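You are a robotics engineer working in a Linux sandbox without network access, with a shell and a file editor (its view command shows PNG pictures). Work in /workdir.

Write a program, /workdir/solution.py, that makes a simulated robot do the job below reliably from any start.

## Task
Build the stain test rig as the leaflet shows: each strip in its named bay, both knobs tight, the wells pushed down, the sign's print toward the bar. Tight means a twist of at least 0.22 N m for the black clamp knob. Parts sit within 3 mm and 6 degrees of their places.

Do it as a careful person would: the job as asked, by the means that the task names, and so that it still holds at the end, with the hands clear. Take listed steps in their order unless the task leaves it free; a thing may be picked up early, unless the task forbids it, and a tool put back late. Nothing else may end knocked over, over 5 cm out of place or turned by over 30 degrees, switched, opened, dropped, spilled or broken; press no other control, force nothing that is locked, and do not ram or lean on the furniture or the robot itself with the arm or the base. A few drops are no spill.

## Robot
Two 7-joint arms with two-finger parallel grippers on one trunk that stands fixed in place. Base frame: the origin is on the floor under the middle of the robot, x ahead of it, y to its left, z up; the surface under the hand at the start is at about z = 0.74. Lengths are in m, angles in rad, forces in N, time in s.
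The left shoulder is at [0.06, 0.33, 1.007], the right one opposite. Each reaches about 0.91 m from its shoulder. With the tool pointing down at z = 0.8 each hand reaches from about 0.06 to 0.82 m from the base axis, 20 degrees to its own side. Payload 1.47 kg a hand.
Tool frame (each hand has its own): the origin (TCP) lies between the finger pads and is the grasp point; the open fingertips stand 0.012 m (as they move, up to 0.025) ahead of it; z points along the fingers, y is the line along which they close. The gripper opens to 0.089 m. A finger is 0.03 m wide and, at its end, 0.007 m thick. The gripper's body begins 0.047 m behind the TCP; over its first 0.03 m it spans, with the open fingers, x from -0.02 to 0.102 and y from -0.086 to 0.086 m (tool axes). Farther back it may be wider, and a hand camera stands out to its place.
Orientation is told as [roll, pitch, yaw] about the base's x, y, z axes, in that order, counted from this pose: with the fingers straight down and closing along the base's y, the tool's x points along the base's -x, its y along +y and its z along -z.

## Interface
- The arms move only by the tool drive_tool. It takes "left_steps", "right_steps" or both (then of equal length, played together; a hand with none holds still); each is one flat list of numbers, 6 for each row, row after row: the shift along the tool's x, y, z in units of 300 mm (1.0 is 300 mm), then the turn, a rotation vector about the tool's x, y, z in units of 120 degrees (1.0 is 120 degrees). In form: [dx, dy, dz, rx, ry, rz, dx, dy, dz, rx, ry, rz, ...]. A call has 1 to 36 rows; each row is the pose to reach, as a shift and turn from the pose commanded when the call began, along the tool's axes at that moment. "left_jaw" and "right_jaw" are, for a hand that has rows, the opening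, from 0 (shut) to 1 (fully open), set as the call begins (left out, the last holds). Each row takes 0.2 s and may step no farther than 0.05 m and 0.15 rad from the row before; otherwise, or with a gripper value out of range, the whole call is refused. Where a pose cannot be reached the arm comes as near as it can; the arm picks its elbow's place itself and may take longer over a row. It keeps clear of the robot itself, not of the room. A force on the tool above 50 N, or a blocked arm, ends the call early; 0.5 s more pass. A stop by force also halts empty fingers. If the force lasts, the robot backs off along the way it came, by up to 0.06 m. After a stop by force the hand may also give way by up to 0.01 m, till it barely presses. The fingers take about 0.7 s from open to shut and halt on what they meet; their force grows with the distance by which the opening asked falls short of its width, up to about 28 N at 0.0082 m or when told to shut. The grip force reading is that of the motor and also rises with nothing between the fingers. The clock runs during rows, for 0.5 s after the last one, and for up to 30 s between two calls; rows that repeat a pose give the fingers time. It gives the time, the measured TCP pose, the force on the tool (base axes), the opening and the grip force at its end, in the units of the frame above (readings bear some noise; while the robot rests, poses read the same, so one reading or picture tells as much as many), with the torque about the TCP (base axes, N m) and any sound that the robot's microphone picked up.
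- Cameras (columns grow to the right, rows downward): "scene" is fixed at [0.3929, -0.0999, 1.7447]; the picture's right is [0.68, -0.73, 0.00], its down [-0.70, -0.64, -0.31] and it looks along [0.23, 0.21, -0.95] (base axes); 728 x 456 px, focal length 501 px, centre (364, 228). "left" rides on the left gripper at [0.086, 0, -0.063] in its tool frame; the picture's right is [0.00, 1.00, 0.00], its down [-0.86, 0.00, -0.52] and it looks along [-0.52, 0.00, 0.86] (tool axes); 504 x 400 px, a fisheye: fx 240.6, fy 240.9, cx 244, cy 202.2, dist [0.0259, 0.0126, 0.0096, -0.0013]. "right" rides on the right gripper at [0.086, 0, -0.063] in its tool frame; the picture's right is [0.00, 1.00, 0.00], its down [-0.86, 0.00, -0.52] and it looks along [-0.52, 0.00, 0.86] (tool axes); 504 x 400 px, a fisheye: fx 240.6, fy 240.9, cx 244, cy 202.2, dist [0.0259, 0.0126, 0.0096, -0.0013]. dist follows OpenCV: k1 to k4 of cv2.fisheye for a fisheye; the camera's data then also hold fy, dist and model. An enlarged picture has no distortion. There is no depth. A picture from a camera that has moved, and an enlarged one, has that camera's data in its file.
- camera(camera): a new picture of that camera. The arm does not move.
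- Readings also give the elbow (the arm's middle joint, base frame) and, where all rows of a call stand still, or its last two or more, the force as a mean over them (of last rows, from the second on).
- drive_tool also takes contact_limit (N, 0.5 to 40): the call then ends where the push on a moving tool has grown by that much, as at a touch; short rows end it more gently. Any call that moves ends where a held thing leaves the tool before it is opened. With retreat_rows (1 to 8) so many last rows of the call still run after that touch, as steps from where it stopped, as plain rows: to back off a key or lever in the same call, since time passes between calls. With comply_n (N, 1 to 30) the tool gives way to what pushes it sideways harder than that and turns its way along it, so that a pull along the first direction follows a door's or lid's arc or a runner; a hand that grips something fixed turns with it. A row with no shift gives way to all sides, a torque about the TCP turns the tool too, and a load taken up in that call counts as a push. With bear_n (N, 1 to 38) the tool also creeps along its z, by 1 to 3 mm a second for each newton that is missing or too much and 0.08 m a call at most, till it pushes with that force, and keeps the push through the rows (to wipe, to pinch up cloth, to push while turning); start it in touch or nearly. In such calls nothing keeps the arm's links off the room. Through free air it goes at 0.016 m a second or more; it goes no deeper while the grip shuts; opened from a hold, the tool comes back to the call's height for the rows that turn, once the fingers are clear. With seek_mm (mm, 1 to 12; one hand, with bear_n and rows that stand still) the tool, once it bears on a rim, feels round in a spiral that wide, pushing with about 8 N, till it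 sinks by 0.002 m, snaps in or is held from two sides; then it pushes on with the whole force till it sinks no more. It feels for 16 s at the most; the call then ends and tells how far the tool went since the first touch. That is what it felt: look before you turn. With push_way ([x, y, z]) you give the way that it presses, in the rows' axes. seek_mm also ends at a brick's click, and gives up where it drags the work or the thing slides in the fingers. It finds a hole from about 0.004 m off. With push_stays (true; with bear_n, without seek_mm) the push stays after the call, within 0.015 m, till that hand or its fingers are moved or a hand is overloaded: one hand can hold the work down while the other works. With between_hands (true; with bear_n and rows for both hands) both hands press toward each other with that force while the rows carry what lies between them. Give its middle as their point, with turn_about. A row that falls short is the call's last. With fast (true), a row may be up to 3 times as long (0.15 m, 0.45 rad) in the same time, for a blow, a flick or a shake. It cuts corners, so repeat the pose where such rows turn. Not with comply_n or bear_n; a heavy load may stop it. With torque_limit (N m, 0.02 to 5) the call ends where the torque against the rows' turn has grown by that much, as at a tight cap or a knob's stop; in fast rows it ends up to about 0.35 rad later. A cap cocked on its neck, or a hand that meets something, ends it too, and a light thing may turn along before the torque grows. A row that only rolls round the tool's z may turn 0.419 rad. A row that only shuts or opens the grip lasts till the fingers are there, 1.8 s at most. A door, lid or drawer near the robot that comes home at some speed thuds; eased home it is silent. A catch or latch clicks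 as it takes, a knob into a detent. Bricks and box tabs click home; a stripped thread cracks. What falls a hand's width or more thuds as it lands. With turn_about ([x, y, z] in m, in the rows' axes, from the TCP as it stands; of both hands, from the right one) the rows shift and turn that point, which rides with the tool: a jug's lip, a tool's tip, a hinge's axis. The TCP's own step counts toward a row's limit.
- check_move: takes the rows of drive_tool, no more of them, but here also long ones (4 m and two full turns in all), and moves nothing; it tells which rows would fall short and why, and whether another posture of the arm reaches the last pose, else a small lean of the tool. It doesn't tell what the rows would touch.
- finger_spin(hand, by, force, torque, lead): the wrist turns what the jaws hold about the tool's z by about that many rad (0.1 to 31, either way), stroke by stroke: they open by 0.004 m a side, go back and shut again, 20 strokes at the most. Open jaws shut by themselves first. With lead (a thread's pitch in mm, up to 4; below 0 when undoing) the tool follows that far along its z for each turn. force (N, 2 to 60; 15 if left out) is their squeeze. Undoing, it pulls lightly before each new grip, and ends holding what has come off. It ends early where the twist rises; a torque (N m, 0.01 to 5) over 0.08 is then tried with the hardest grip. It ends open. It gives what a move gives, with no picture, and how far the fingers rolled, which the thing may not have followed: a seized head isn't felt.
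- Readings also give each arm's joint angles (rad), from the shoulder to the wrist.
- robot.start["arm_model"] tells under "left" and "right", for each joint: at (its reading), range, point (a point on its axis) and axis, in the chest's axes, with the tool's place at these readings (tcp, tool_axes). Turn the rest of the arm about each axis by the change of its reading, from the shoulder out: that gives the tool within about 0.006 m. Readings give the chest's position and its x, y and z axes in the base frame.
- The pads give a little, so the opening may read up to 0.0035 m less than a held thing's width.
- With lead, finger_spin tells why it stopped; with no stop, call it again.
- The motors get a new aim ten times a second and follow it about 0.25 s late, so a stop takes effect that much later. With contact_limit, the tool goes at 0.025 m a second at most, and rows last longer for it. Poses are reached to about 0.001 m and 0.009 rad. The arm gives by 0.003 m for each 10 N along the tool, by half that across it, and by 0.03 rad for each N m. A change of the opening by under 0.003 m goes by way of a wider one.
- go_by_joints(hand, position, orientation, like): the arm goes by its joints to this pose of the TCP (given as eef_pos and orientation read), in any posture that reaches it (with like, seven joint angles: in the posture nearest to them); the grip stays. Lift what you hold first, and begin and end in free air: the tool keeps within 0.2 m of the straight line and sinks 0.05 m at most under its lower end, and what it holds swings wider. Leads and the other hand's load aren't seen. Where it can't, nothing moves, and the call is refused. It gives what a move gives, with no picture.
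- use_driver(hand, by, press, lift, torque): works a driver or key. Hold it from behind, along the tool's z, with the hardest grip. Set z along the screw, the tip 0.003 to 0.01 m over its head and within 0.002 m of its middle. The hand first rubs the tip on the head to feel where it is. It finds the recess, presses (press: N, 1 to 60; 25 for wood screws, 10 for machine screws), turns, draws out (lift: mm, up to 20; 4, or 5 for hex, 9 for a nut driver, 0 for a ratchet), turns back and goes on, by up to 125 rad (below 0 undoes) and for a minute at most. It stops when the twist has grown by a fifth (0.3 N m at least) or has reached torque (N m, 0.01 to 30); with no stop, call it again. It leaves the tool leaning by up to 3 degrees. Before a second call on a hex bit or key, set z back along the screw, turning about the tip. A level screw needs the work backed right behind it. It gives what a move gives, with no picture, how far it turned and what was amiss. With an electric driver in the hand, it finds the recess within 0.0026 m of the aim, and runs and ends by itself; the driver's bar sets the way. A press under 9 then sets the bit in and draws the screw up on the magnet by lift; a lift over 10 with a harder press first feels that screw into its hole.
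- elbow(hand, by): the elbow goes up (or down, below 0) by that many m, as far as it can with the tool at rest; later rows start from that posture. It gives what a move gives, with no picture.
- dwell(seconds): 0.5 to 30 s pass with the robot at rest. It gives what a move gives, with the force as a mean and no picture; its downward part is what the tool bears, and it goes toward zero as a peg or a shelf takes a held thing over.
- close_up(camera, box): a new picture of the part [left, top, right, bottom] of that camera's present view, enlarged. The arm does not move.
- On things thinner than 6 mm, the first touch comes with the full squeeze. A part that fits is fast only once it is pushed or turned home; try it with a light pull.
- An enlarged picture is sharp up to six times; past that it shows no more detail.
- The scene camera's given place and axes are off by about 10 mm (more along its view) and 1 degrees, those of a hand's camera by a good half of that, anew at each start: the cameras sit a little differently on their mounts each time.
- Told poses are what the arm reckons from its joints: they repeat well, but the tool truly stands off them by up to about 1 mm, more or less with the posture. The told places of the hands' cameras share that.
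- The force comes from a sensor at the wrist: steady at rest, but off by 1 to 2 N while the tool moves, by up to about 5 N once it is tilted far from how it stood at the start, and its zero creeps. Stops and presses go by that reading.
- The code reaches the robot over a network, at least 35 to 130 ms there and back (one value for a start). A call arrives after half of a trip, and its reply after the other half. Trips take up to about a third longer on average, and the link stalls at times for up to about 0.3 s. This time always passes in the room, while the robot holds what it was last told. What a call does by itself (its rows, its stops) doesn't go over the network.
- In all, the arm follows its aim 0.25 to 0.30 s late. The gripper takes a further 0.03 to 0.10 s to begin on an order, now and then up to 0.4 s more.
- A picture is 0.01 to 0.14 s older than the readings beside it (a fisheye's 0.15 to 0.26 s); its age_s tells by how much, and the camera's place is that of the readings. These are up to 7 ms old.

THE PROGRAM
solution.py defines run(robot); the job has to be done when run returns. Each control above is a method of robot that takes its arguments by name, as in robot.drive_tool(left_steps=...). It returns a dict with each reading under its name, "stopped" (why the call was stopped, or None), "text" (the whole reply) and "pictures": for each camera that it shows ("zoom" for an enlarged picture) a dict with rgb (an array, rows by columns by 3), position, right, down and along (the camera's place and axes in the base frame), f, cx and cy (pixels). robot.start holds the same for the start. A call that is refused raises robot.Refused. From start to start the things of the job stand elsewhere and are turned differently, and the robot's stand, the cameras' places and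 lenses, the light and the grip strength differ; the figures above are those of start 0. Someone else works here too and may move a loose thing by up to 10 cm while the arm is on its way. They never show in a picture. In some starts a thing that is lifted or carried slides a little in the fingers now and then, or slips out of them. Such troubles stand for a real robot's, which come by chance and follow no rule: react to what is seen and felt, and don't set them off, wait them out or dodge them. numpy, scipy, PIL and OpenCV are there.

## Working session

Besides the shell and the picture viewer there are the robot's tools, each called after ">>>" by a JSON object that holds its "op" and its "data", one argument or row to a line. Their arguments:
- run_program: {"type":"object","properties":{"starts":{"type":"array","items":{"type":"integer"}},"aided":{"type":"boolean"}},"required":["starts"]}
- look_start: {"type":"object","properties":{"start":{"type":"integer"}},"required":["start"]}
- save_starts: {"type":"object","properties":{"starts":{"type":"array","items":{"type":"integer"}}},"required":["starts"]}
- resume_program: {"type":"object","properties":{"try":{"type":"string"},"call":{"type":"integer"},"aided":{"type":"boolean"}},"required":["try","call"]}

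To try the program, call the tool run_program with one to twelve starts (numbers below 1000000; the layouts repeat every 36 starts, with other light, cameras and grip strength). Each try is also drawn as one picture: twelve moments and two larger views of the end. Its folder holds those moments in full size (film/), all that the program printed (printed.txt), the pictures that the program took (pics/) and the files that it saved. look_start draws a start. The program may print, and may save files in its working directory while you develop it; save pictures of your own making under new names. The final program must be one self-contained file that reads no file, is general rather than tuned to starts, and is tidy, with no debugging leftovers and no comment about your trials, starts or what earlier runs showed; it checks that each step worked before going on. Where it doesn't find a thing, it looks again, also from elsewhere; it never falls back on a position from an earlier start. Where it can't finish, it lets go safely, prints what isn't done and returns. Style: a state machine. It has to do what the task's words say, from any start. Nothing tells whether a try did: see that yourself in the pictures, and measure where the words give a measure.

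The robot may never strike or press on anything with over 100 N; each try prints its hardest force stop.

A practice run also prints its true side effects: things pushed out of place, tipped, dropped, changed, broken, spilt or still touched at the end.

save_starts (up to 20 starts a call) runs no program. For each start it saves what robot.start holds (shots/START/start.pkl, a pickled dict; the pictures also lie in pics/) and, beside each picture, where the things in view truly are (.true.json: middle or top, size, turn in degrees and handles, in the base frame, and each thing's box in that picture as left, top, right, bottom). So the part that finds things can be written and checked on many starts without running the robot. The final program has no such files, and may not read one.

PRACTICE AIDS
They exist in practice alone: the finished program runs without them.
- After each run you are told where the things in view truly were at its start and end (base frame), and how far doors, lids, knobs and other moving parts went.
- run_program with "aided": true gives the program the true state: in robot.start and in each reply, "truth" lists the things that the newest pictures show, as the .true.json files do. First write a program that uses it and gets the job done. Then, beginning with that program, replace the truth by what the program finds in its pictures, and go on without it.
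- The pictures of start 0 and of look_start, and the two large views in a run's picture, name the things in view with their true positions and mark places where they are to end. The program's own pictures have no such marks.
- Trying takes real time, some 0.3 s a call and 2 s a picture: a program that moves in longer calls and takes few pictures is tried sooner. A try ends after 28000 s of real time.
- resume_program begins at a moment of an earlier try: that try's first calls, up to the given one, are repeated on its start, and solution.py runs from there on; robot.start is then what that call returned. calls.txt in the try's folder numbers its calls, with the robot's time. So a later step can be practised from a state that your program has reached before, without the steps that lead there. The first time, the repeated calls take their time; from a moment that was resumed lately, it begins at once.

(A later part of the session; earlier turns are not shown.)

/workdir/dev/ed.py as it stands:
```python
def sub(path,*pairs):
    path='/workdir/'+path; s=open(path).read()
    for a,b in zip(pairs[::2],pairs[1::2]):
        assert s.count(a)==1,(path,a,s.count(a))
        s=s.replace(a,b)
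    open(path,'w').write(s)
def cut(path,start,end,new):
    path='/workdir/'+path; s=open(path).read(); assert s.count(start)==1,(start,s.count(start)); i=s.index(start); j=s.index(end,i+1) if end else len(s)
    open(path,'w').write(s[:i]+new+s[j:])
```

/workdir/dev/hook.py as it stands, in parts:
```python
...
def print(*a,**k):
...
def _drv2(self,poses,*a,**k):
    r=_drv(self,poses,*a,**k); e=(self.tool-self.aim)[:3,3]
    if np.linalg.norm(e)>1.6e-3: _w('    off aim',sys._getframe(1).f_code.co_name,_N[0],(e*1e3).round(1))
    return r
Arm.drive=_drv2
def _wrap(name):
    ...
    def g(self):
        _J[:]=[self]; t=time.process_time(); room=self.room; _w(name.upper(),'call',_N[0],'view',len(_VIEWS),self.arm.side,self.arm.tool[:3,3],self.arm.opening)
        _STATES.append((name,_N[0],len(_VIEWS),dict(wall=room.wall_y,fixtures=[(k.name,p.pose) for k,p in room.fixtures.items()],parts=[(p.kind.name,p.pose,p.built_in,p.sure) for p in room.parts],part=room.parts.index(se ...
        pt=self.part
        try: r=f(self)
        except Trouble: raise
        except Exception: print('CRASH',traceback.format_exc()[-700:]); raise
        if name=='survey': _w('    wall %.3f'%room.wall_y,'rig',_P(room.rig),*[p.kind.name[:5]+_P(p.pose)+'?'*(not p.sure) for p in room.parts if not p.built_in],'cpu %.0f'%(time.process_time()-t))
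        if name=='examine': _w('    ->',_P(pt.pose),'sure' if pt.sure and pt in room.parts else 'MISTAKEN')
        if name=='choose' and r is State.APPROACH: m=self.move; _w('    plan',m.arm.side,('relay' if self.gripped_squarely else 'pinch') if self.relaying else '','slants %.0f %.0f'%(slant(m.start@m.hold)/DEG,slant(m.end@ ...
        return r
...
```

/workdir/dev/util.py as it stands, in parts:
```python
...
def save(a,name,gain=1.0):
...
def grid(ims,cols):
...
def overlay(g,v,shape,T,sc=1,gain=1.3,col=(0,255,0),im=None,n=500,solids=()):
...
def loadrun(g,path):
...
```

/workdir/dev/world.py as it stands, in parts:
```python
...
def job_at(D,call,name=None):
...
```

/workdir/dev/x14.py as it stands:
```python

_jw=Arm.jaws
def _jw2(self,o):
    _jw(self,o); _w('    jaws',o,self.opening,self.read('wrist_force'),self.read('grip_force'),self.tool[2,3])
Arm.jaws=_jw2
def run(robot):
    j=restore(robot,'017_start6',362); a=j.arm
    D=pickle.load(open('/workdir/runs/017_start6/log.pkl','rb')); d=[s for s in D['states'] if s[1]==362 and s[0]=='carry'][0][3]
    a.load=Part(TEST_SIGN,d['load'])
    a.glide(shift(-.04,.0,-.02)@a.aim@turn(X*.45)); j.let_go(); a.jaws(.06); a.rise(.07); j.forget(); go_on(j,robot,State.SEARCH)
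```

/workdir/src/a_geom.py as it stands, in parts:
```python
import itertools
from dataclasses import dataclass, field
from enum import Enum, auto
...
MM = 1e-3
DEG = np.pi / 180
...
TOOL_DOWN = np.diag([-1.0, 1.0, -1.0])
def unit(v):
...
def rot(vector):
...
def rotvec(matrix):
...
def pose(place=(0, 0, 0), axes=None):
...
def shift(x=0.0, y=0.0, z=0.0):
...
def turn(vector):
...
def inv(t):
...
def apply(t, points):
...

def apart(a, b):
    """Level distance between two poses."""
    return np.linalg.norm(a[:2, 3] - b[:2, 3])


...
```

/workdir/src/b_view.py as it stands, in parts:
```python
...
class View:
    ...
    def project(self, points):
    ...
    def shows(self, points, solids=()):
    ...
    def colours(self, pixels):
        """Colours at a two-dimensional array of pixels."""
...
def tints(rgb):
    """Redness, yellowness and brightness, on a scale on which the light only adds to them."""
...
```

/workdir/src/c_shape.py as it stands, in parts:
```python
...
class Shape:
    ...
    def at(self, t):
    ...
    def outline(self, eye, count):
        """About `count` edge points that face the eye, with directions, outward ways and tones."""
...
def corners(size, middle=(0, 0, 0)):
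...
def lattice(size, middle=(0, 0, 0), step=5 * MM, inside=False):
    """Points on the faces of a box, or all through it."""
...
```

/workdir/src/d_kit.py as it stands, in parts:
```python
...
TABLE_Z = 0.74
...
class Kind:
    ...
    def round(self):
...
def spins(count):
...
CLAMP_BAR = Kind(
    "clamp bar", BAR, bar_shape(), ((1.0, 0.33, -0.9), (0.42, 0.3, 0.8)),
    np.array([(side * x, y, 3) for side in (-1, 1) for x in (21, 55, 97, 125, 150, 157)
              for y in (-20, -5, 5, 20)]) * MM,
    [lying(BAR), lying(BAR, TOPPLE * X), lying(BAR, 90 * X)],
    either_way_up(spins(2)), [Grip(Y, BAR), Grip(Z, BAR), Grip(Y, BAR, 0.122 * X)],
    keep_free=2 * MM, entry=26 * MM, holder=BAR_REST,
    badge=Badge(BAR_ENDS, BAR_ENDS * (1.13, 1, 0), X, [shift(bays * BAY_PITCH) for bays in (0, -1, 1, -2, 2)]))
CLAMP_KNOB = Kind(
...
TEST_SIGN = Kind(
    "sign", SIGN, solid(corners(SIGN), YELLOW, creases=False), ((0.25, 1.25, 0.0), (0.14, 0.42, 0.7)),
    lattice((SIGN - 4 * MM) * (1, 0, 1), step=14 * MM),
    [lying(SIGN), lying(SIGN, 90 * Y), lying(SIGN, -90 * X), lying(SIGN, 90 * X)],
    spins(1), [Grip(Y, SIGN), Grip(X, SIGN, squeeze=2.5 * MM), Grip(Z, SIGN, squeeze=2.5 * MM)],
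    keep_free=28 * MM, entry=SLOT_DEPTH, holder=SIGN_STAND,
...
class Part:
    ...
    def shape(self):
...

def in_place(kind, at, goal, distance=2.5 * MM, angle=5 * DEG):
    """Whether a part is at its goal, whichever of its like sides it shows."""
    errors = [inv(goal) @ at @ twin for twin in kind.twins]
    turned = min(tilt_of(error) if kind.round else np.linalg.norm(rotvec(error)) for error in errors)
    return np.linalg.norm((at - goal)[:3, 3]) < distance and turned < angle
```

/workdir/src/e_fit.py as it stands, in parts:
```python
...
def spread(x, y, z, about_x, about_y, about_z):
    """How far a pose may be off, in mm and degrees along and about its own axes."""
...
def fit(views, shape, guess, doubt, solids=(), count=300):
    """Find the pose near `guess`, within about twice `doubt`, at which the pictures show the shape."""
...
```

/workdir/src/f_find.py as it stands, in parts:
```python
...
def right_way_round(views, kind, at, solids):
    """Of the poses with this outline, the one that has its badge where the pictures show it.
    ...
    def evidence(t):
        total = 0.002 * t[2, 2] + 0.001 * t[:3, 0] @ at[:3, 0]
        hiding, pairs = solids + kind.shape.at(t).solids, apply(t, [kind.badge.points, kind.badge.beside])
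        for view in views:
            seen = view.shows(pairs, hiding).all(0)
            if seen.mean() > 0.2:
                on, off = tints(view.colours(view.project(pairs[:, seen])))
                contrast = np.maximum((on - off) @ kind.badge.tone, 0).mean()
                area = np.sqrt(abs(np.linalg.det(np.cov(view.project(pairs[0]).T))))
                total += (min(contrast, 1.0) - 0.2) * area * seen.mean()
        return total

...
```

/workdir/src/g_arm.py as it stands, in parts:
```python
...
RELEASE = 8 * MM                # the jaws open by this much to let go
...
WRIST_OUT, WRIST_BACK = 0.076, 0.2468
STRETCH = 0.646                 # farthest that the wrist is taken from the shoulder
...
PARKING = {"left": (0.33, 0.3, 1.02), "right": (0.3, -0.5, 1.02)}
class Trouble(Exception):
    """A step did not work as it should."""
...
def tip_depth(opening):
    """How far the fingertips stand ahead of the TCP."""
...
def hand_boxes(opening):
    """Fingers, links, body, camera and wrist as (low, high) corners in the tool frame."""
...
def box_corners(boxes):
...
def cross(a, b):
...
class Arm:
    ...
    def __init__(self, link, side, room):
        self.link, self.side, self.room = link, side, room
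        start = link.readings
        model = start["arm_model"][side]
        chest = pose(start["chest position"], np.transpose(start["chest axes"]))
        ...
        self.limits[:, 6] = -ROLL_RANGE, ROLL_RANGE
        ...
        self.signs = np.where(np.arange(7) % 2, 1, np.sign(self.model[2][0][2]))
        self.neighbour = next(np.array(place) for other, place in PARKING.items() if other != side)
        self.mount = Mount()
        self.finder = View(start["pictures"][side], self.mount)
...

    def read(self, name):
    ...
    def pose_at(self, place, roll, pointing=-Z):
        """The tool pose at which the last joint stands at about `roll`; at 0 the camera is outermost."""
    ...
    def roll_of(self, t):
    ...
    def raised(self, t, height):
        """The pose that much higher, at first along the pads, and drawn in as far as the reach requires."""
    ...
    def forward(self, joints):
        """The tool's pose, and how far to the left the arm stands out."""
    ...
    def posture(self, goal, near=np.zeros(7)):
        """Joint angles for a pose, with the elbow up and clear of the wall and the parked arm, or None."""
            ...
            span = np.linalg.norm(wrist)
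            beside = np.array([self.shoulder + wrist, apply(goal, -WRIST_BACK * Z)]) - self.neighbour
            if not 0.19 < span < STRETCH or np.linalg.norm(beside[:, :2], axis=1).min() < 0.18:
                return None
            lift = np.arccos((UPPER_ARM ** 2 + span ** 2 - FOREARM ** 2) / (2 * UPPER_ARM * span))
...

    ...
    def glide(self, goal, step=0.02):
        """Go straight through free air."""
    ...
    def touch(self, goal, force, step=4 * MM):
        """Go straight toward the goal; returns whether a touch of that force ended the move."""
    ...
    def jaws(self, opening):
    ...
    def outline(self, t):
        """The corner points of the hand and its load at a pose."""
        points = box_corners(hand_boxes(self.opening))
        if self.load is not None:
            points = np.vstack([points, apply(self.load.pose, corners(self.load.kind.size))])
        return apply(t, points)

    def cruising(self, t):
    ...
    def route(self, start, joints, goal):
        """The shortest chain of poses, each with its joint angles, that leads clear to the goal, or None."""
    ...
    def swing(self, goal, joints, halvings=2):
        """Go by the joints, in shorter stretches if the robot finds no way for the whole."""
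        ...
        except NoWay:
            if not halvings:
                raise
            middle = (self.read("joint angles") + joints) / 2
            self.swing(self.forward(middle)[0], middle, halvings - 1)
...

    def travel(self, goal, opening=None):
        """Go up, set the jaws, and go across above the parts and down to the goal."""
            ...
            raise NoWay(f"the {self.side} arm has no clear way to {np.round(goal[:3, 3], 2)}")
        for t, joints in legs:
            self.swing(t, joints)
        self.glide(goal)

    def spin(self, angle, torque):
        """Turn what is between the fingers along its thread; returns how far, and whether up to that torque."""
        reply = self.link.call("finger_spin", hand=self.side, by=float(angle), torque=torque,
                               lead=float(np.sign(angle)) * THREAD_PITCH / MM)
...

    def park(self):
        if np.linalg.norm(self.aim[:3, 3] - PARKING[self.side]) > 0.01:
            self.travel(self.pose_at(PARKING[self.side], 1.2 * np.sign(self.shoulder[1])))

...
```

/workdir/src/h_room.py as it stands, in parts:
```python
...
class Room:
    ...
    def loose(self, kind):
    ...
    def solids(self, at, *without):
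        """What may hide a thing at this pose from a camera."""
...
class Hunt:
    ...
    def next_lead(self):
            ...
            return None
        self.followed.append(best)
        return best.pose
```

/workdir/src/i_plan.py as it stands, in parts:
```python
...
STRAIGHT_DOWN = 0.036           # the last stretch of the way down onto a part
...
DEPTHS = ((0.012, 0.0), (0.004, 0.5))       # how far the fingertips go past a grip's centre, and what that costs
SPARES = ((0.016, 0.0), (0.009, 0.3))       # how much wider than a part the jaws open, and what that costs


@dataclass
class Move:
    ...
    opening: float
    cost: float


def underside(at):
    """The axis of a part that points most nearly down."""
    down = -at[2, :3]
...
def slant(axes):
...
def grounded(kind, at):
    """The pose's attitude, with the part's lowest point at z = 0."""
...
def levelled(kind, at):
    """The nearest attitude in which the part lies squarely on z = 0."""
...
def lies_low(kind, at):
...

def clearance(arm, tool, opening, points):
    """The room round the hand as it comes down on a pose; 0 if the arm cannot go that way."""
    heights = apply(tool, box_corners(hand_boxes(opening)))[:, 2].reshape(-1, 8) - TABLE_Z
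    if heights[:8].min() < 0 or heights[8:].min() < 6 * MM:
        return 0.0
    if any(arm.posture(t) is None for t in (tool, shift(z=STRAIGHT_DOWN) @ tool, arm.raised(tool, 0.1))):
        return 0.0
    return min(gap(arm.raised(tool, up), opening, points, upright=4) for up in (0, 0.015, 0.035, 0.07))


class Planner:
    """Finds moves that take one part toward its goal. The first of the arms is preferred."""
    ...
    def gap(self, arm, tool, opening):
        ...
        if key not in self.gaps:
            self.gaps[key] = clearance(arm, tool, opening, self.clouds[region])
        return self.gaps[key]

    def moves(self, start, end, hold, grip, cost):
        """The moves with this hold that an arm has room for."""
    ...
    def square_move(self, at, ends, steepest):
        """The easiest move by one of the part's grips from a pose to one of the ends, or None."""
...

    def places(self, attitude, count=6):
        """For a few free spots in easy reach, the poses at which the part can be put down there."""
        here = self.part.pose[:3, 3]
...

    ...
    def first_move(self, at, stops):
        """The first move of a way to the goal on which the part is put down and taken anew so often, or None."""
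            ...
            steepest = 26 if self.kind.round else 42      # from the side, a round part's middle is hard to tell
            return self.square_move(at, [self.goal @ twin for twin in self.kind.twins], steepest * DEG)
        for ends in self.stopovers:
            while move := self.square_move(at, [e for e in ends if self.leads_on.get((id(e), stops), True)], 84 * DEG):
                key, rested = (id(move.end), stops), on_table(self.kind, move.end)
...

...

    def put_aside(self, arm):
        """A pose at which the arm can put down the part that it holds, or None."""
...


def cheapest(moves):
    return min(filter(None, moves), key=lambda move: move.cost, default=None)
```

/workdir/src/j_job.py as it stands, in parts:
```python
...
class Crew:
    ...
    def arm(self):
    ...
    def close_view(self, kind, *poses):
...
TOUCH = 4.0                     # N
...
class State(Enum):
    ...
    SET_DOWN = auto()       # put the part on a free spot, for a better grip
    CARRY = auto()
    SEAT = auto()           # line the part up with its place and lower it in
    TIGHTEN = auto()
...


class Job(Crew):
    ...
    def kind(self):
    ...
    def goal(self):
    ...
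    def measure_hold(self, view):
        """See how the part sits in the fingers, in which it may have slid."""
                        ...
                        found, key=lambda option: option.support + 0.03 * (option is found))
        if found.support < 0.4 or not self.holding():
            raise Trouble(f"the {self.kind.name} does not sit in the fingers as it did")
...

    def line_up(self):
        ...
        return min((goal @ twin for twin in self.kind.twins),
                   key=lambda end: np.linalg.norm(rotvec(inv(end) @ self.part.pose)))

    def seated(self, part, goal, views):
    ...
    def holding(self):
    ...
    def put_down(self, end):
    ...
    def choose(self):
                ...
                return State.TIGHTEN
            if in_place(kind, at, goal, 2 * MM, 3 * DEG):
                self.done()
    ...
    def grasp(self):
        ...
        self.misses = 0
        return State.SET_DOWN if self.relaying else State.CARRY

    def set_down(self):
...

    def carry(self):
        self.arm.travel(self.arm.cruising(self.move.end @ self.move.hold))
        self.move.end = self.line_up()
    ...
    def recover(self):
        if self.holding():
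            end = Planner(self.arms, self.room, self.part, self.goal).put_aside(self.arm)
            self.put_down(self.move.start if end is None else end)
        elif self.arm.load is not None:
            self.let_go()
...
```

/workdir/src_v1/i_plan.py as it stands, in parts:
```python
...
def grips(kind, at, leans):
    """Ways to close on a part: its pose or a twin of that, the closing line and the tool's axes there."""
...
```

```bash
cd /workdir && for s in 26 27; do grep -B12 "no room" runs/023_start$s/trace.txt | grep "plan\|measure\|SEAT\|room" | awk '!(/measure_hold/ && (++k%3))' | cut -c1-200; done; cat > dev/v9.py <<'E'
from world import *
D=loadrun(g,'/workdir/runs/023_start25'); V=D['views']
s=[s for s in D['states'] if s[0]=='carry' and s[1]==449][0][3]; s2=[s for s in D['states'] if s[0]=='seat' and s[1]==454][0][3]
T=D['log'][131][3]
ims=[]
for n in (131,132):
    im=overlay(g,V[n],TEST_SIGN.shape,T@s['load'],n=2000); ims.append(overlay(g,V[n],TEST_SIGN.shape,T@s2['load'],col=(255,0,0),im=im,n=2000))
save(grid(ims,2),'v9')
for st in (26,27):
    D=loadrun(g,f'/workdir/runs/023_start{st}'); S=D['states']
    for a,b in zip(S,S[1:]):
        if a[0]=='seat' and b[0]=='recover':
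            j=job_at(D,a[1],'seat'); arm=j.arm
            end=min((j.goal@t for t in j.kind.twins),key=lambda e:np.linalg.norm(rotvec(inv(e)@j.part.pose))); tool=end@inv(a[3]['load'])
            print(st,j.kind.name,[arm.posture(t) for t in (tool, shift(z=STRAIGHT_DOWN) @ tool, arm.raised(tool, 0.1))],arm.roll_of(tool),j.room.wall_y)
E
python dev/v9.py
```

```text
    plan left  slants 8 8 open 66 cost 0.46 [0.664 0.141 0.753]6/0 [ 0.596 -0.182  0.768]-92/0 cpu 0.2
    fit measure_hold composite strip v [29] sup 0.85 seen 0.82 [0.1 0.9 3.2] [ 2.  -0.2 -0. ]
SEAT call 110 view 31 left [ 0.5929 -0.1795  0.8671] 0.05
>> composite strip in its bay, seat: the composite strip has slid so far that the hand has no room
    plan left  slants 16 16 open 19 cost 0.79 [0.591 0.196 0.783]-89/2 [ 0.672 -0.109  0.785]-92/0 cpu 0.3
    fit measure_hold sign v [112] sup 0.98 seen 0.44 [ 1.3 -0.5  5.5] [ 0.2  0.4 -0.2]
SEAT call 406 view 114 left [ 0.666  -0.1022  0.8915] 0.0027
>> sign in its slot, print toward the bar, seat: the sign has slid so far that the hand has no room
    plan left  slants 8 8 open 19 cost 0.51 [0.713 0.206 0.783]-65/1 [ 0.667 -0.08   0.785]-89/0 cpu 0.1
    fit measure_hold sign v [97] sup 1.00 seen 0.61 [-0.  -0.2  0.8] [-0.  -0.9 -0.1]
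SEAT call 362 view 99 left [ 0.6624 -0.0766  0.8904] 0.0027
>> sign in its slot, print toward the bar, seat: the sign has slid so far that the hand has no room
26 composite strip [None, None, array([ 0.7847,  1.0775,  0.    ,  0.6407, -0.0719,  1.3485,  0.7606])] -0.7691309941509193 0.48900000000000016
26 sign [array([ 0.5515,  1.2271,  0.    ,  0.6087,  0.2566,  1.1871, -1.1427]), None, array([ 0.5476,  1.0565,  0.    ,  0.636 ,  0.2455,  1.3268, -1.1091])] 1.1426696351895824 0.48900000000000016
27 sign [array([ 0.5622,  1.1777, -0.    ,  0.6742,  0.1133,  1.2242, -1.0378]), None, array([ 0.5601,  1.0409,  0.    ,  0.6378,  0.1083,  1.3967, -1.0201])] 1.037798503656349 0.5370000000000001
```

View /workdir/view/v9.png

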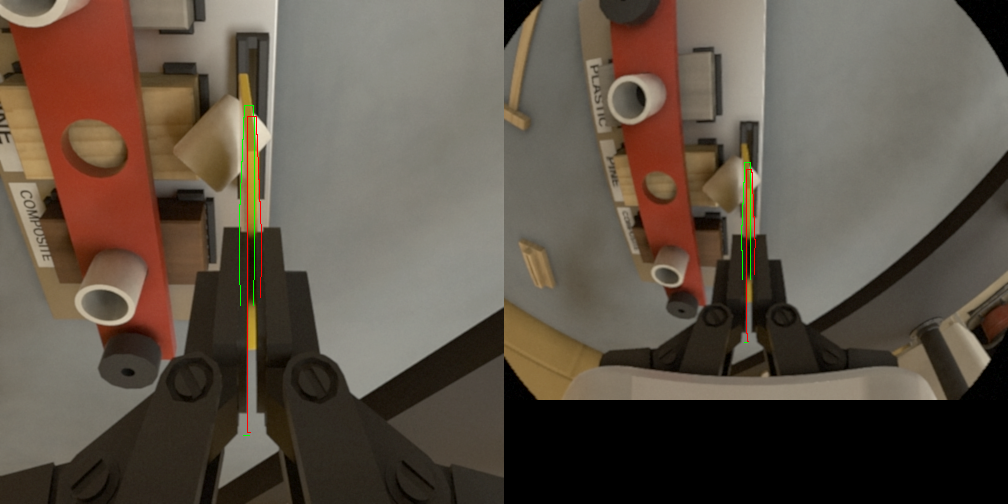

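```bash
cd /workdir && cat > dev/v10.py <<'E'
from world import *
D=loadrun(g,'/workdir/runs/023_start25'); V=D['views']
save(grid([V[n].rgb for n in (129,130)],2),'v10',1.2)
j=job_at(D,449,'carry'); s=[s for s in D['states'] if s[0]=='carry' and s[1]==449][0][3]
print(j.room.cruise_z, s['load'], s['tool'])
E
python dev/v10.py; sed -n '436,456p' runs/023_start25/calls.txt | tr '\n' ';'; grep -n HEARD runs/023_start25/trace.txt | cut -c1-200; ls runs/023_start25/film
```

```text
0.8340000000000001 [[-1.     -0.0017 -0.006  -0.0002]
 [-0.0016  1.     -0.0014  0.    ]
 [ 0.006  -0.0014 -1.      0.0239]
 [ 0.      0.      0.      1.    ]] [[-0.2905  0.9565 -0.0261  0.6659]
 [ 0.9568  0.2902 -0.0173  0.2908]
 [-0.009  -0.03   -0.9995  0.842 ]
 [ 0.      0.      0.      1.    ]]
436 993.9 s close_up;437 994.0 s camera;438 996.7 s go_by_joints;439 997.7 s drive_tool;440 1000.2 s go_by_joints;441 1001.2 s drive_tool;442 1001.3 s close_up;443 1003.4 s drive_tool;444 1009.3 s go_by_joints;445 1010.3 s drive_tool;446 1011.3 s drive_tool;447 1015.1 s drive_tool;448 1016.7 s drive_tool;449 1019.1 s drive_tool;450 1020.8 s drive_tool;451 1023.9 s go_by_joints;452 1024.9 s drive_tool;453 1025.0 s close_up;454 1025.1 s camera;455 1026.5 s drive_tool;456 1028.0 s drive_tool;316:    call 460 drive_tool t 1036.6 stopped in row 18 (left hand): the held thing left the tool; the comma HEARD thud  [0.395, -0.1113, 0.9037] [0.7, -0.1, -0.2] 0.0
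00_0s.png
01_40s.png
02_66s.png
03_107s.png
04_157s.png
05_200s.png
06_292s.png
07_365s.png
08_653s.png
09_931s.png
10_1037s.png
11_1209s.png
```

View /workdir/view/v10.png

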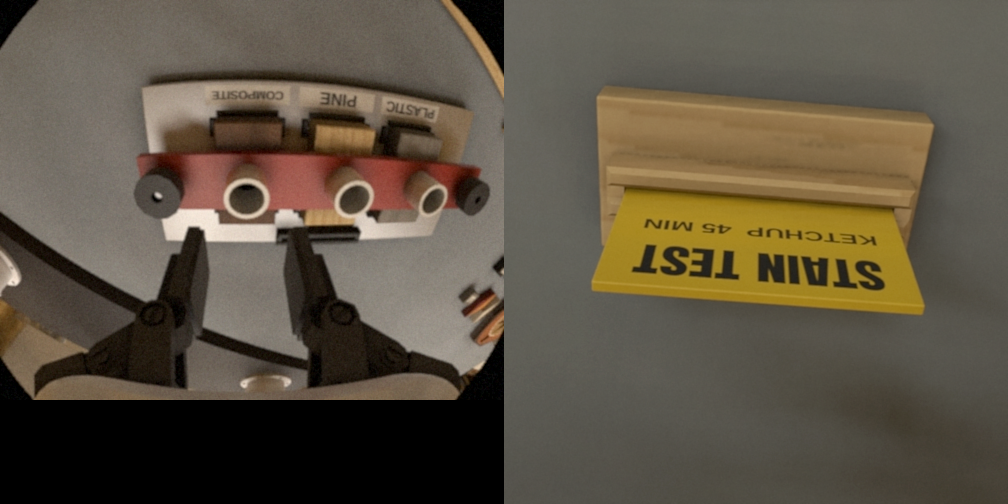

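```bash
cd /workdir && cat > dev/v10.py <<'E'
from world import *
D=loadrun(g,'/workdir/runs/023_start25'); V=D['views']
j=job_at(D,449,'carry'); s=[s for s in D['states'] if s[0]=='carry' and s[1]==449][0][3]
a=j.arm; a.load=Part(TEST_SIGN,s['load']); a.link.readings['left_grip_width']=.003
t0=a.cruising(s['tool']); t1=D['log'][131][3]; q0=a.posture(t0); q1=a.posture(t1,q0); print(q0,q1)
for u in np.linspace(0,1,11):
    t=a.forward(q0+(q1-q0)*u)[0]; print(t[:3,3],a.outline(t)[:,2].min().round(4),round(slant(t)/DEG,1))
# true sign pose
best=[]
for dz in (0,-.01,-.02):
  for dx in (-.02,0,.02):
    for r in range(-60,61,15):
        f=fit([V[131],V[132]],TEST_SIGN.shape,t1@s['load']@shift(dx,0,dz)@turn(Y*r*DEG),spread(4,.7,4,.3,6,.3)); d=inv(t1@s['load'])@f.pose
        best.append((round(f.support,2),round(f.seen,2),*(d[:3,3]*1e3).round(1),*(rotvec(d)/DEG).round(1)))
print(np.array(sorted(best)[-8:]))
E
python dev/v10.py
```

```text
[0.0575 0.5551 0.     1.5026 0.021  1.109  1.9134] [ 0.7651  0.3967 -0.      1.75   -0.0004  0.9969 -0.1703]
[0.6664 0.2911 0.888 ] 0.834 1.8
[0.6585 0.2492 0.8883] 0.8341 1.6
[0.6476 0.2083 0.8885] 0.8342 1.4
[0.6338 0.1686 0.8887] 0.8343 1.3
[0.6173 0.1302 0.8888] 0.8344 1.1
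[0.5983 0.0933 0.8889] 0.8346 0.9
[0.5767 0.0581 0.8889] 0.8347 0.8
[0.5528 0.0248 0.8889] 0.8348 0.6
[ 0.5268 -0.0065  0.8888] 0.8349 0.4
[ 0.4987 -0.0356  0.8887] 0.8347 0.3
[ 0.4688 -0.0623  0.8886] 0.8345 0.1
[[  0.74   0.71  18.4    1.2  -17.4   -0.6   39.1    0.1 ]
 [  0.75   0.81   5.9    0.9   -8.5   -1.   -19.7    0.2 ]
 [  0.76   0.81   6.1    0.7  -14.    -1.2  -15.6    0.2 ]
 [  0.77   0.81   6.1    0.8  -12.8   -1.1  -17.1    0.2 ]
 [  0.8    0.74  13.2    1.1  -22.6   -0.6   42.6    0.1 ]
 [  0.81   0.8    6.8    0.5  -20.2   -1.5  -12.5    0.1 ]
 [  0.81   0.8    7.     0.5  -19.3   -1.5  -13.3    0.1 ]
 [  0.83   0.78  14.6    1.6  -17.2    0.6  -27.7    0.2 ]]
```

```bash
cd /workdir && for s in 27 31; do n=$(grep -n "done: well down on the composite" runs/023_start$s/trace.txt | cut -d: -f1); tail -n +$n runs/023_start$s/trace.txt | grep "plan\|>>\|->" | cut -c1-150; done; grep -B8 -A6 "met something" runs/023_start24/trace.txt | grep -v "refit_rig\|pin_down" | cut -c1-200; grep -h "left the tool" runs/01[157]*/trace.txt runs/02[23]*/trace.txt | grep ">>" | sed 's/>> \([a-z]* [a-z]*\).*, \([a-z_]*\):.*/\1 \2/' | sort | uniq -c
```

```text
>> done: well down on the composite strip
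    plan left  slants 8 8 open 19 cost 0.51 [0.713 0.206 0.783]-65/1 [ 0.667 -0.08   0.785]-89/0 cpu 0.1
>> sign in its slot, print toward the bar, seat: the sign has slid so far that the hand has no room
    -> [ 0.416 -0.08   0.741]-89/90 sure
    plan left relay slants 8 82 open 89 cost 5.36 [ 0.416 -0.08   0.741]-89/90 [ 0.438 -0.08   0.77 ]119/0 cpu 0.4
>> sign in its slot, print toward the bar, set_down: stopped (left hand): the held thing left the tool; the commanded pose is now the measured one
    -> [ 0.43  -0.063  0.742]-87/90 sure
    plan left relay slants 8 82 open 89 cost 5.33 [ 0.43  -0.063  0.742]-87/90 [ 0.444 -0.062  0.77 ]150/0 cpu 0.4
    -> [ 0.46  -0.037  0.742]149/90 sure
    plan left relay slants 0 0 open 76 cost 1.50 [ 0.46  -0.037  0.742]149/90 [ 0.444 -0.038  0.742]150/90 cpu 7.3
    -> [ 0.445 -0.038  0.742]149/89 sure
    plan left relay slants 8 82 open 89 cost 5.30 [ 0.445 -0.038  0.742]149/89 [ 0.444 -0.038  0.77 ]150/0 cpu 0.4
    -> [ 0.429 -0.064  0.742]150/90 sure
    plan left relay slants 8 82 open 89 cost 5.27 [ 0.429 -0.064  0.742]150/90 [ 0.444 -0.065  0.77 ]-30/0 cpu 0.4
    -> [ 0.459 -0.04   0.742]-30/90 sure
    plan left relay slants 0 0 open 76 cost 1.50 [ 0.459 -0.04   0.742]-30/90 [ 0.444 -0.041  0.742]-30/90 cpu 6.7
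    -> [ 0.445 -0.042  0.741]-30/90 sure
    plan left relay slants 8 82 open 89 cost 5.31 [ 0.445 -0.042  0.741]-30/90 [ 0.444 -0.041  0.77 ]-30/0 cpu 0.4
    -> [ 0.443 -0.042  0.77 ]-30/0 sure
    plan right  slants 0 0 open 19 cost 0.18 [ 0.443 -0.042  0.77 ]-30/0 [ 0.669 -0.083  0.785]-89/0 cpu 0.1
>> done: sign in its slot, print toward the bar
>> The rig is built.
>> done: well down on the composite strip
    plan left  slants 0 0 open 19 cost 0.25 [0.711 0.278 0.783]-100/0 [ 0.49  -0.022  0.785]-126/0 cpu 0.1
>> sign in its slot, print toward the bar, carry: stopped (left hand): the held thing left the tool; the commanded pose is now the measured one
    -> [0.576 0.006 0.742]69/90 sure
    plan left relay slants 8 82 open 89 cost 5.33 [0.576 0.006 0.742]69/90 [ 0.573 -0.059  0.77 ]-30/0 cpu 0.4
    -> [ 0.573 -0.058  0.77 ]150/179 sure
    plan right relay slants 50 40 open 19 cost 3.05 [ 0.573 -0.058  0.77 ]150/179 [ 0.537 -0.107  0.78 ]180/90 cpu 0.7
    -> [ 0.538 -0.106  0.78 ]26/90 sure
    plan left  slants 50 40 open 19 cost 3.08 [ 0.538 -0.106  0.78 ]26/90 [ 0.49  -0.022  0.785]-126/0 cpu 0.1
>> done: sign in its slot, print toward the bar
>> The rig is built.
    fit seated pine strip v [36] sup 0.99 seen 0.86 [ 0.2 -1.2  0.9] [-0.1 -0.  -0. ]
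>> done: pine strip in its bay
CHOOSE call 130 view 38 left [ 0.5032 -0.1111  0.8566] 0.0585
    plan left  slants 8 7 open 66 cost 0.42 [0.796 0.275 0.752]-65/0 [ 0.502 -0.035  0.768]-88/0 cpu 0.1
APPROACH call 130 view 38 left [ 0.5032 -0.1111  0.8566] 0.0585
    fit approach composite strip v [38] sup 0.77 seen 1.00 [-0.2 -0.6 -1.2] [-0.3 -0.2 -0.1]
GRASP call 134 view 39 left [0.7947 0.2739 0.8483] 0.0663
    call 136 drive_tool t 210.6 stopped in row 14 (left hand): the force on the tool changed by as muc   [0.7947, 0.2744, 0.7862] [-0.3, 0.8, 1.2] 0.0663
>> composite strip in its bay, grasp: the fingers met something on their way down
RECOVER call 136 view 39 left [0.7947 0.2744 0.7862] 0.0663
SEARCH call 136 view 39 left [0.7947 0.2744 0.7862] 0.0663
    fallen 0.91[0.812 0.225 0.751]115/2 0.91[0.812 0.225 0.751]115/0 0.88[0.812 0.225 0.751]-64/2
SEARCH call 147 view 42 left [0.7562 0.2775 0.9302] 0.0889
EXAMINE call 147 view 42 left [0.7562 0.2775 0.9302] 0.0889
      2 clamp bar carry
      2 composite strip carry
      1 composite strip seat
      1 knob  grasp
      2 pine strip carry
      2 pine strip grasp
      2 plastic strip carry
      3 sign in carry
      1 sign in recover
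      2 sign in set_down
```

```bash
cd /workdir
cat > dev/v11.py <<'E'
from world import *
kind=CLAMP_BAR
for st in (24,26,28,29):
    D=loadrun(g,f'/workdir/runs/023_start{st}'); S=D['states']
    a=[s for s in S if s[0]=='check' and s[3]['step']==3][0]; j=job_at(D,a[1],'check'); at=j.goal; solids=j.room.solids(at,j.part)
    for t in [at@t for t in kind.badge.lookalikes]:
        o=[]
        for view in D['views'][a[2]:a[2]+2]:
            hiding, pairs = solids + kind.shape.at(t).solids, apply(t, [kind.badge.points, kind.badge.beside])
            seen = view.shows(pairs, hiding).all(0)
            c=0
            if seen.any():
                on, off = tints(view.colours(view.project(pairs[:, seen]))); c=np.maximum((on - off) @ kind.badge.tone, 0).mean()
            o+=[seen.mean(),c,np.sqrt(abs(np.linalg.det(np.cov(view.project(pairs[0]).T))))]
        print(st,np.round(o,2))
    if st==24: save(grid([v.rgb for v in D['views'][a[2]:a[2]+2]],2),'v11')
E
python dev/v11.py
```

```text
24 [    0.2      0.77 25964.75     0.2      0.66  3748.33]
24 [   0.25    0.   5423.63    0.25    0.   2080.52]
24 [2.5000e-01 2.1000e-01 5.4808e+09 2.5000e-01 2.0000e-01 5.5146e+03]
24 [   0.25    0.   2117.51    0.5     0.    988.19]
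24 [2.5000e-01 2.0000e-02 1.1771e+10 2.5000e-01 3.0000e-02 4.4427e+03]
26 [   0.2     0.65 6635.46    0.2     0.61 2444.17]
26 [    0.25     0.21 18448.68     0.25     0.15  3011.11]
26 [   0.25    0.   3218.32    0.25    0.01 1671.42]
26 [     0.25      0.02 117582.31      0.25      0.03   3293.06]
26 [   0.25    0.02 1828.64    0.25    0.    967.03]
28 [    0.2      0.75 83894.06     0.2      0.51  5339.63]
28 [2.5000e-01 3.8000e-01 8.1913e+09 2.5000e-01 3.8000e-01 6.5358e+03]
28 [   0.      0.   6343.89    0.25    0.   2217.44]
28 [2.5000e-01 3.0000e-02 1.0288e+10 2.5000e-01 4.0000e-02 5.0900e+03]
28 [   0.25    0.04 1928.02    0.25    0.02  866.83]
29 [   0.2     1.08 4132.88    0.45    0.92 2121.09]
29 [   0.25    0.09 2922.67    0.25    0.02 1644.76]
29 [   0.25    0.05 6142.21    0.25    0.02 2350.28]
29 [   0.25    0.   2147.46    0.25    0.01 1076.76]
29 [   0.25    0.   9767.25    0.25    0.   2331.28]
```

```bash
cd /workdir && python - <<'E'
import sys; sys.path.insert(0,'dev')
from ed import *
sub('src/f_find.py','''            if seen.mean() > 0.2:
                on, off = tints(view.colours(view.project(pairs[:, seen])))
''','''            if seen.mean() > 0.14:
                pixels = view.project(pairs[:, seen])
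                on, off = tints(view.colours(pixels))
''','''np.cov(view.project(pairs[0]).T)''','''np.cov(pixels.reshape(-1, 2).T)''')
sub('src/d_kit.py','''distance=2.5 * MM, angle''','''distance=2.8 * MM, angle''','''    return np.linalg.norm((at - goal)[:3, 3]) < distance and turned < angle
''','''    return max(apart(at, goal), abs(at[2, 3] - goal[2, 3])) < distance and turned < angle
''')
A='src/g_arm.py'
sub(A,'''        self.neighbour = next(np.array(place) for other, place in PARKING.items() if other != side)
''','''        parked = next(place for other, place in PARKING.items() if other != side)
        self.neighbour = np.linspace(self.shoulder * (1, -1, 1), parked, 3)
        self.refused = []           # joint angles to which the robot found no way
''','''            beside = np.array([self.shoulder + wrist, apply(goal, -WRIST_BACK * Z)]) - self.neighbour
            if not 0.19 < span < STRETCH or np.linalg.norm(beside[:, :2], axis=1).min() < 0.18:
''','''            beside = np.array([[self.shoulder + wrist], [apply(goal, -WRIST_BACK * Z)]]) - self.neighbour
            if not 0.19 < span < STRETCH or np.linalg.norm(beside[..., :2], axis=-1).min() < 0.18:
''','''            if not halvings:
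                raise
            middle''','''            if not halvings:
                raise
            middle''','''        for t, joints in legs:
            self.swing(t, joints)
''','''        try:
            for t, joints in legs:
                self.swing(t, joints)
        except NoWay:
            self.refused.append(legs[-1][1])
            raise
''','''        """The corner points of the hand and its load at a pose."""
        points = box_corners(hand_boxes(self.opening))
        if self.load is not None:
            points = np.vstack([points, apply(self.load.pose, corners(self.load.kind.size))])
''','''        """The corner points of the hand at a pose, and of its load, which may slide toward the fingertips."""
        points = box_corners(hand_boxes(self.opening))
        if self.load is not None:
            load = apply(self.load.pose, corners(self.load.kind.size))
            slide = np.clip(tip_depth(self.opening) - load[:, 2].min() - 0.012, 0, 0.02)
            points = np.vstack([points, load, load + slide * Z])
''')
I='src/i_plan.py'
sub(I,'''    cost: float


''','''    cost: float
    then: "Move" = None         # the other arm's move, if that takes the part over in mid-air


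''','''def clearance(arm, tool, opening, points):
    """The room round the hand as it comes down on a pose; 0 if the arm cannot go that way."""
''','''def clearance(arm, tool, opening, points, spare_reach=0.0):
    """The room round the hand as it comes down on a pose; 0 if the arm cannot go that way."""
''','''    if any(arm.posture(t) is None for t in (tool, shift(z=STRAIGHT_DOWN) @ tool, arm.raised(tool, 0.1))):
        return 0.0
''','''    farthest = pose(STRAIGHT_DOWN * Z + spare_reach * unit(tool[:3, 3] - arm.shoulder)) @ tool
    for joints in map(arm.posture, (farthest, tool, arm.raised(tool, 0.1))):
        if joints is None or any(np.abs(joints - refused).max() < 0.3 for refused in arm.refused):
            return 0.0
''','''self.clouds[region])
        return''','''self.clouds[region], 0.015)
        return''','''SPARES = ((0.016, 0.0), (0.009, 0.3))       # how much wider than a part the jaws open, and what that costs
''','''SPARES = ((0.016, 0.0), (0.009, 0.3))       # how much wider than a part the jaws open, and what that costs
MEETING = (0.47, -0.04, 0.91)   # where one hand holds the sign out to the other
''','''            return self.square_move(at, [self.goal @ twin for twin in self.kind.twins], steepest * DEG)
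''','''            direct = self.square_move(at, [self.goal @ twin for twin in self.kind.twins], steepest * DEG)
            return direct or cheapest(self.offers(at))
''','''True)], 84 * DEG)''','''True)], 76 * DEG)''','''    def places(self, attitude, count=6):
''','''    def offers(self, at):
        """Moves that lift a lying sign by its sides and hold its top edge out to the other hand."""
        if self.kind is not TEST_SIGN:
            return
        by_faces, by_sides = self.kind.grips[:2]
        ahead = -Y * np.sign(at[2, 1])
        depth = (0.5 if lies_low(self.kind, at) else 5) * MM - tip_depth(by_sides.width)
        hold = pose(depth * ahead, np.column_stack([-Z, cross(Z, ahead), ahead]))
        for giver, taker in itertools.permutations(self.arms):
            side = np.sign(giver.shoulder[1])
            end = pose(MEETING, rot(-X * side * 48 * DEG) @ rot(-Z * side * np.pi / 2) @ TOOL_DOWN) @ inv(hold)
            move = cheapest(move for move in self.moves(at, end, hold, by_sides, 0) if move.arm is giver)
            then = move and Planner([taker], self.room, self.part, self.goal).square_move(end, [self.goal], 26 * DEG)
            if then and then.grip is by_faces:
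                yield replace(move, cost=move.cost + then.cost, then=then)

    def places(self, attitude, count=6):
''')
cut(I,'''    def put_aside(self, arm):''','''def cheapest''','''    def asides(self, arm):
        """Poses at which the arm can put down the part that it holds, one for each spot."""
        held = arm.tool @ arm.load.pose
        for ends in self.places(levelled(self.kind, pose(axes=TOOL_DOWN) @ arm.load.pose), 8):
            ends = [end for end in ends if self.gap(arm, end @ inv(arm.load.pose), arm.opening + RELEASE) > 8 * MM]
            if ends:
                yield min(ends, key=lambda end: angle_between(end, held))


''')
sub('src/a_geom.py','from dataclasses import dataclass, field','from dataclasses import dataclass, field, replace','''def apart(a, b):''','''def angle_between(a, b):
    return np.linalg.norm(rotvec(inv(a) @ b))


def apart(a, b):''')
sub('src/h_room.py','''        self.followed.append(best)
        return best.pose
''','''        self.followed.append(best)
        if self.kind is TEST_SIGN and best.pose[:3, 0] @ self.last_seen[:3, 0] < 0:
            return best.pose @ turn(Y * np.pi)      # its plain back does not show which edge is the top
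        return best.pose
''')
J='src/j_job.py'
sub(J,'''    CARRY = auto()
''','''    HAND_OVER = auto()      # pass the part to the other hand, for a better grip
    CARRY = auto()
''','''        return State.SET_DOWN if self.relaying else State.CARRY
''','''        return State.SET_DOWN if self.relaying else State.HAND_OVER if move.then else State.CARRY
''','''    def carry(self):
''','''    def hand_over(self):
        (giver, taker), then = self.arms, self.move.then
        giver.travel(self.move.end @ self.move.hold)
        try:
            taker.travel(then.start @ then.hold @ shift(z=-0.1), then.opening)
            self.measure_hold(self.close_view(self.kind, self.move.end))
            if not in_place(self.kind, self.part.pose, then.start, 0.015, 12 * DEG):
                raise Trouble(f"the {self.kind.name} has slid too far to be handed over")
            tool = self.part.pose @ then.hold
            taker.glide(tool @ shift(z=-0.045))
            if taker.touch(tool, TOUCH):
                raise Trouble("the other hand met something on its way")
            taker.jaws(0)
            if abs(taker.opening - then.grip.width) > then.grip.width / 2:
                raise Trouble(f"the other hand closed to {taker.opening / MM:.0f} mm")
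            giver.load, taker.load = None, Part(self.kind, inv(then.hold))
            self.arms, self.move = [taker, giver], then
        finally:
            self.arms[1].withdraw()
        return State.CARRY

    def carry(self):
''','''                   key=lambda end: np.linalg.norm(rotvec(inv(end) @ self.part.pose)))
''','''                   key=lambda end: angle_between(end, self.part.pose))
''','''            end = Planner(self.arms, self.room, self.part, self.goal).put_aside(self.arm)
            self.put_down(self.move.start if end is None else end)
''','''            asides = Planner(self.arms, self.room, self.part, self.goal).asides(self.arm)
            held = self.arm.tool @ self.arm.load.pose
            self.put_down(next(asides, shift(*held[:2, 3], TABLE_Z) @ grounded(self.kind, held)))
''','''            if in_place(kind, at, goal, 2 * MM, 3 * DEG):''','''            if in_place(kind, at, goal, 2.5 * MM, 3 * DEG):''',
'''if found.support < 0.4 or not self.holding():''','''if found.support < 0.56 or not self.holding():''')
sub(A,'''    def park(self):
''','''    def withdraw(self):
        """Open, back out along the fingers, and park."""
        self.jaws(self.opening + 2 * RELEASE)
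        self.glide(self.aim @ shift(z=-0.07))
        self.park()

    def park(self):
''')
sub('dev/hook.py',"if self.relaying else ''","if self.relaying else 'offer' if m.then else ''","(e*1e3).round(1))\n    return r","(e*1e3).round(1),self.read('wrist_force'))\n    return r")
E
./mk.sh dev/hook.py; python dev/v8.py sign 2>&1 | tail -5;  python dev/v8.py knob 2>&1 | tail -5
cat > dev/v12.py <<'E'
from world import *
for p in sorted(glob.glob('/workdir/runs/023_start*'))+['/workdir/runs/022_start16']:
    D=loadrun(g,p); S=D['states']; o=[]
    for a in S:
        if a[0]=='check' and a[3]['step'] in(3,4,5,9):
            j=job_at(D,a[1],'check'); at=j.goal; solids=j.room.solids(at,j.part)
            o.append(int(in_place(j.kind,at,right_way_round(D['views'][a[2]:a[2]+2],j.kind,at,solids))))
    print(p[-8:],o)
E
python dev/v12.py
cat > dev/p4.py <<'E'
from world import *
for st,call in ((25,485),(27,400),(31,420)):
    D=pickle.load(open(f'/workdir/runs/023_start{st}/log.pkl','rb'))
    c=[s for s in D['states'] if s[0]=='choose' and s[3]['step']==9 and any(n=='sign' and p[2,3]<.745 for n,p,*_ in s[3]['parts'])][0]; j=job_at(D,c[1],'choose'); part=j.room.loose(TEST_SIGN)[0]
    at0=part.pose
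    for spin in spins(4):
        part.pose=pose(at0[:3,3])@spin@pose(axes=at0[:3,:3]); t=time.time()
        m=Planner(j.arms,j.room,part,j.goal).first_move(part.pose,0)
        if m is None: print(st,c[1],None); continue
        gv,tk=m.arm,m.then.arm; T=m.then.start@m.then.hold; G=m.end@m.hold
        pts=np.vstack([apply(G,lattice(h-l,(h+l)/2,.006)) for l,h in hand_boxes(.089)])
        pk=tk.pose_at(PARKING[tk.side],1.2*np.sign(tk.shoulder[1])); q0=tk.posture(pk); legs=tk.route(pk,q0,T@shift(z=-.1)); q1=legs[0][1]
        allp=np.vstack([pts,apply(m.end,TEST_SIGN.skin)])
        print(st,c[1],gv.side,'slant %.0f %.0f'%(slant(T)/DEG,slant(m.then.end@m.then.hold)/DEG),'gap %.3f'%gap(T,.019,pts),len(legs),'path gap %.3f'%min(gap(tk.forward(q0+(q1-q0)*u)[0],.019,allp) for u in np.linspace(0,1,20)),gv.posture(G).round(1),tk.posture(T).round(1),'%.1fs'%(time.time()-t))
E
python dev/p4.py
```

```text
   check 1.00   377(2.94)     0()     0()   -25(0.06)
runs/017_start9
  survey    27(1.04,1.31,0.78)     0()     0()    -4(0.05,0.05,0.03)
   approach 1.00   333(2.36)     0()     0()   -17(0.06)
   check 1.00   316(2.86)     0()     0()   -17(0.08)
  survey     0()    -6(0.04,0.02,0.02)
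   approach 0.94     0()  -205(0.02)
   check 0.85     0()  -196(0.03)
   approach 0.99     0()  -204(0.02)
   check 0.84     0()  -133(0.03)
_start23 [1, 1, 1, 1]
_start24 [1, 1, 1, 1]
_start25 [1, 1, 1]
_start26 [1, 1, 1, 1]
_start27 [0, 1, 1, 1]
_start28 [0, 1, 1, 1]
_start29 [1, 1, 1, 1]
_start30 [1, 1, 1, 1]
_start31 [1, 1, 1, 1]
_start32 [1, 1, 1, 1]
_start33 [1, 1, 1, 1]
_start34 [1, 1, 1, 1]
_start16 [0, 1, 1]
25 485 left slant 42 0 gap 0.029 1 path gap 0.040 [ 0.5  0.2 -0.   2.2  1.3  0.7  1.1] [ 0.3  0.  -0.   2.3  1.   0.8 -0.4] 0.5s
25 485 None
25 485 left slant 42 0 gap 0.029 1 path gap 0.040 [ 0.5  0.2 -0.   2.2  1.3  0.7  1.1] [ 0.3  0.  -0.   2.3  1.   0.8 -0.4] 0.1s
25 485 left slant 42 0 gap 0.029 1 path gap 0.040 [ 0.5  0.2 -0.   2.2  1.3  0.7  1.1] [ 0.3  0.  -0.   2.3  1.   0.8 -0.4] 0.3s
27 391 left slant 42 0 gap 0.029 1 path gap 0.040 [ 0.5  0.2 -0.   2.2  1.3  0.7  1.1] [ 0.3  0.  -0.   2.3  1.   0.8 -0.4] 0.2s
27 391 left slant 42 0 gap 0.029 1 path gap 0.040 [ 0.5  0.2 -0.   2.2  1.3  0.7  1.1] [ 0.3  0.  -0.   2.3  1.   0.8 -0.4] 0.2s
27 391 left slant 42 0 gap 0.029 1 path gap 0.040 [ 0.5  0.2 -0.   2.2  1.3  0.7  1.1] [ 0.3  0.  -0.   2.3  1.   0.8 -0.4] 0.2s
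27 391 left slant 42 0 gap 0.029 1 path gap 0.040 [ 0.5  0.2 -0.   2.2  1.3  0.7  1.1] [ 0.3  0.  -0.   2.3  1.   0.8 -0.4] 0.2s
31 407 right slant 42 0 gap 0.029 1 path gap 0.040 [ 0.4  0.1 -0.   2.3  1.2  0.8  1.1] [ 0.5  0.1  0.   2.2  1.1  0.7 -0.3] 0.1s
31 407 None
31 407 right slant 42 0 gap 0.029 1 path gap 0.040 [ 0.4  0.1 -0.   2.3  1.2  0.8  1.1] [ 0.5  0.1  0.   2.2  1.1  0.7 -0.3] 0.2s
31 407 None
```

```bash
cd /workdir && python - <<'E'
import sys; sys.path.insert(0,'dev')
from ed import *
sub('src/d_kit.py','''BAR_ENDS * (1.13, 1, 0), X, [shift''','''BAR_ENDS * (1.13, 1, 0), np.array([0.8, -0.3, 0]),
                [shift''')
E
python dev/v12.py | tr '\n' ' '; cat dev/p3.py; ./mk.sh dev/hook.py dev/rlib.py dev/x14.py
```

```text
_start23 [1, 1, 1, 1] _start24 [1, 1, 1, 1] _start25 [1, 1, 1] _start26 [1, 1, 1, 1] _start27 [0, 1, 1, 1] _start28 [1, 1, 1, 1] _start29 [1, 1, 1, 1] _start30 [1, 1, 1, 1] _start31 [1, 1, 1, 1] _start32 [1, 1, 1, 1] _start33 [1, 1, 1, 1] _start34 [1, 1, 1, 1] _start16 [0, 1, 1] from world import *
F=pickle.load(open('dev/fallsa.pkl','rb'))+pickle.load(open('dev/fallsb.pkl','rb')); Ds={}
def setup(name,kn,at,things,built):
    s=name.split('.')[0]
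    if s not in Ds: Ds[s]=pickle.load(open(f'runs/017_start{s}/log.pkl','rb'))
    D=Ds[s]; j=job_at(D,[x[1] for x in D['states'] if x[0]=='choose'][0]); room=j.room
    room.parts=[Part(K[n],p) for n,p in things if K[n] in NEEDED]
    for p,b in zip(room.parts,built): p.built_in=b
    j.part=Part(K[kn],settled(K[kn],at)); room.parts.append(j.part)
    return j
if __name__=='__main__':
  for name,kn,at,things,built in F:
    if len(sys.argv)>1 and not any(a in kn or a==name for a in sys.argv[1:]): continue
    j=setup(name,kn,at,things,built); kind=K[kn]; room=j.room; goal=room.rig@[s for s in j.steps if s.kind is kind][0].place
    # only things that were there before the part fell matter; clear fallen ones off the rig
    room.parts=[p for p in room.parts if p is j.part or p.built_in or np.abs(apply(inv(room.rig),p.pose[:3,3])[:2]/(.24,.14)).max()>1]
    o=[]; t=time.time()
    for k in range(4):
        pl=Planner(j.arms,room,j.part,goal); f=pl.first_move(j.part.pose,0); m=f or pl.first_move(j.part.pose,1) or pl.first_move(j.part.pose,2) or pl.pinch_move()
        if not m: o.append('NONE'); break
        sq=m.grip in kind.grips
        o.append('%s%s%.0f %.0f/%.0f'%('F' if f else 'r' if sq else 'p',m.arm.side[0].upper(),m.grip.width*1e3,slant(m.start@m.hold)/DEG,slant(m.end@m.hold)/DEG)+('' if f else '>%.0f'%(tilt_of(m.end)/DEG)))
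        if f: break
        j.part.pose=on_table(kind,m.end)
    print(name,kn[:5],'%.0f z%.0f'%(tilt_of(at)/DEG,(at[2,3]-TABLE_Z)*1e3),', '.join(o),'%.0fs'%(time.time()-t),end=' | ',flush=True)
```

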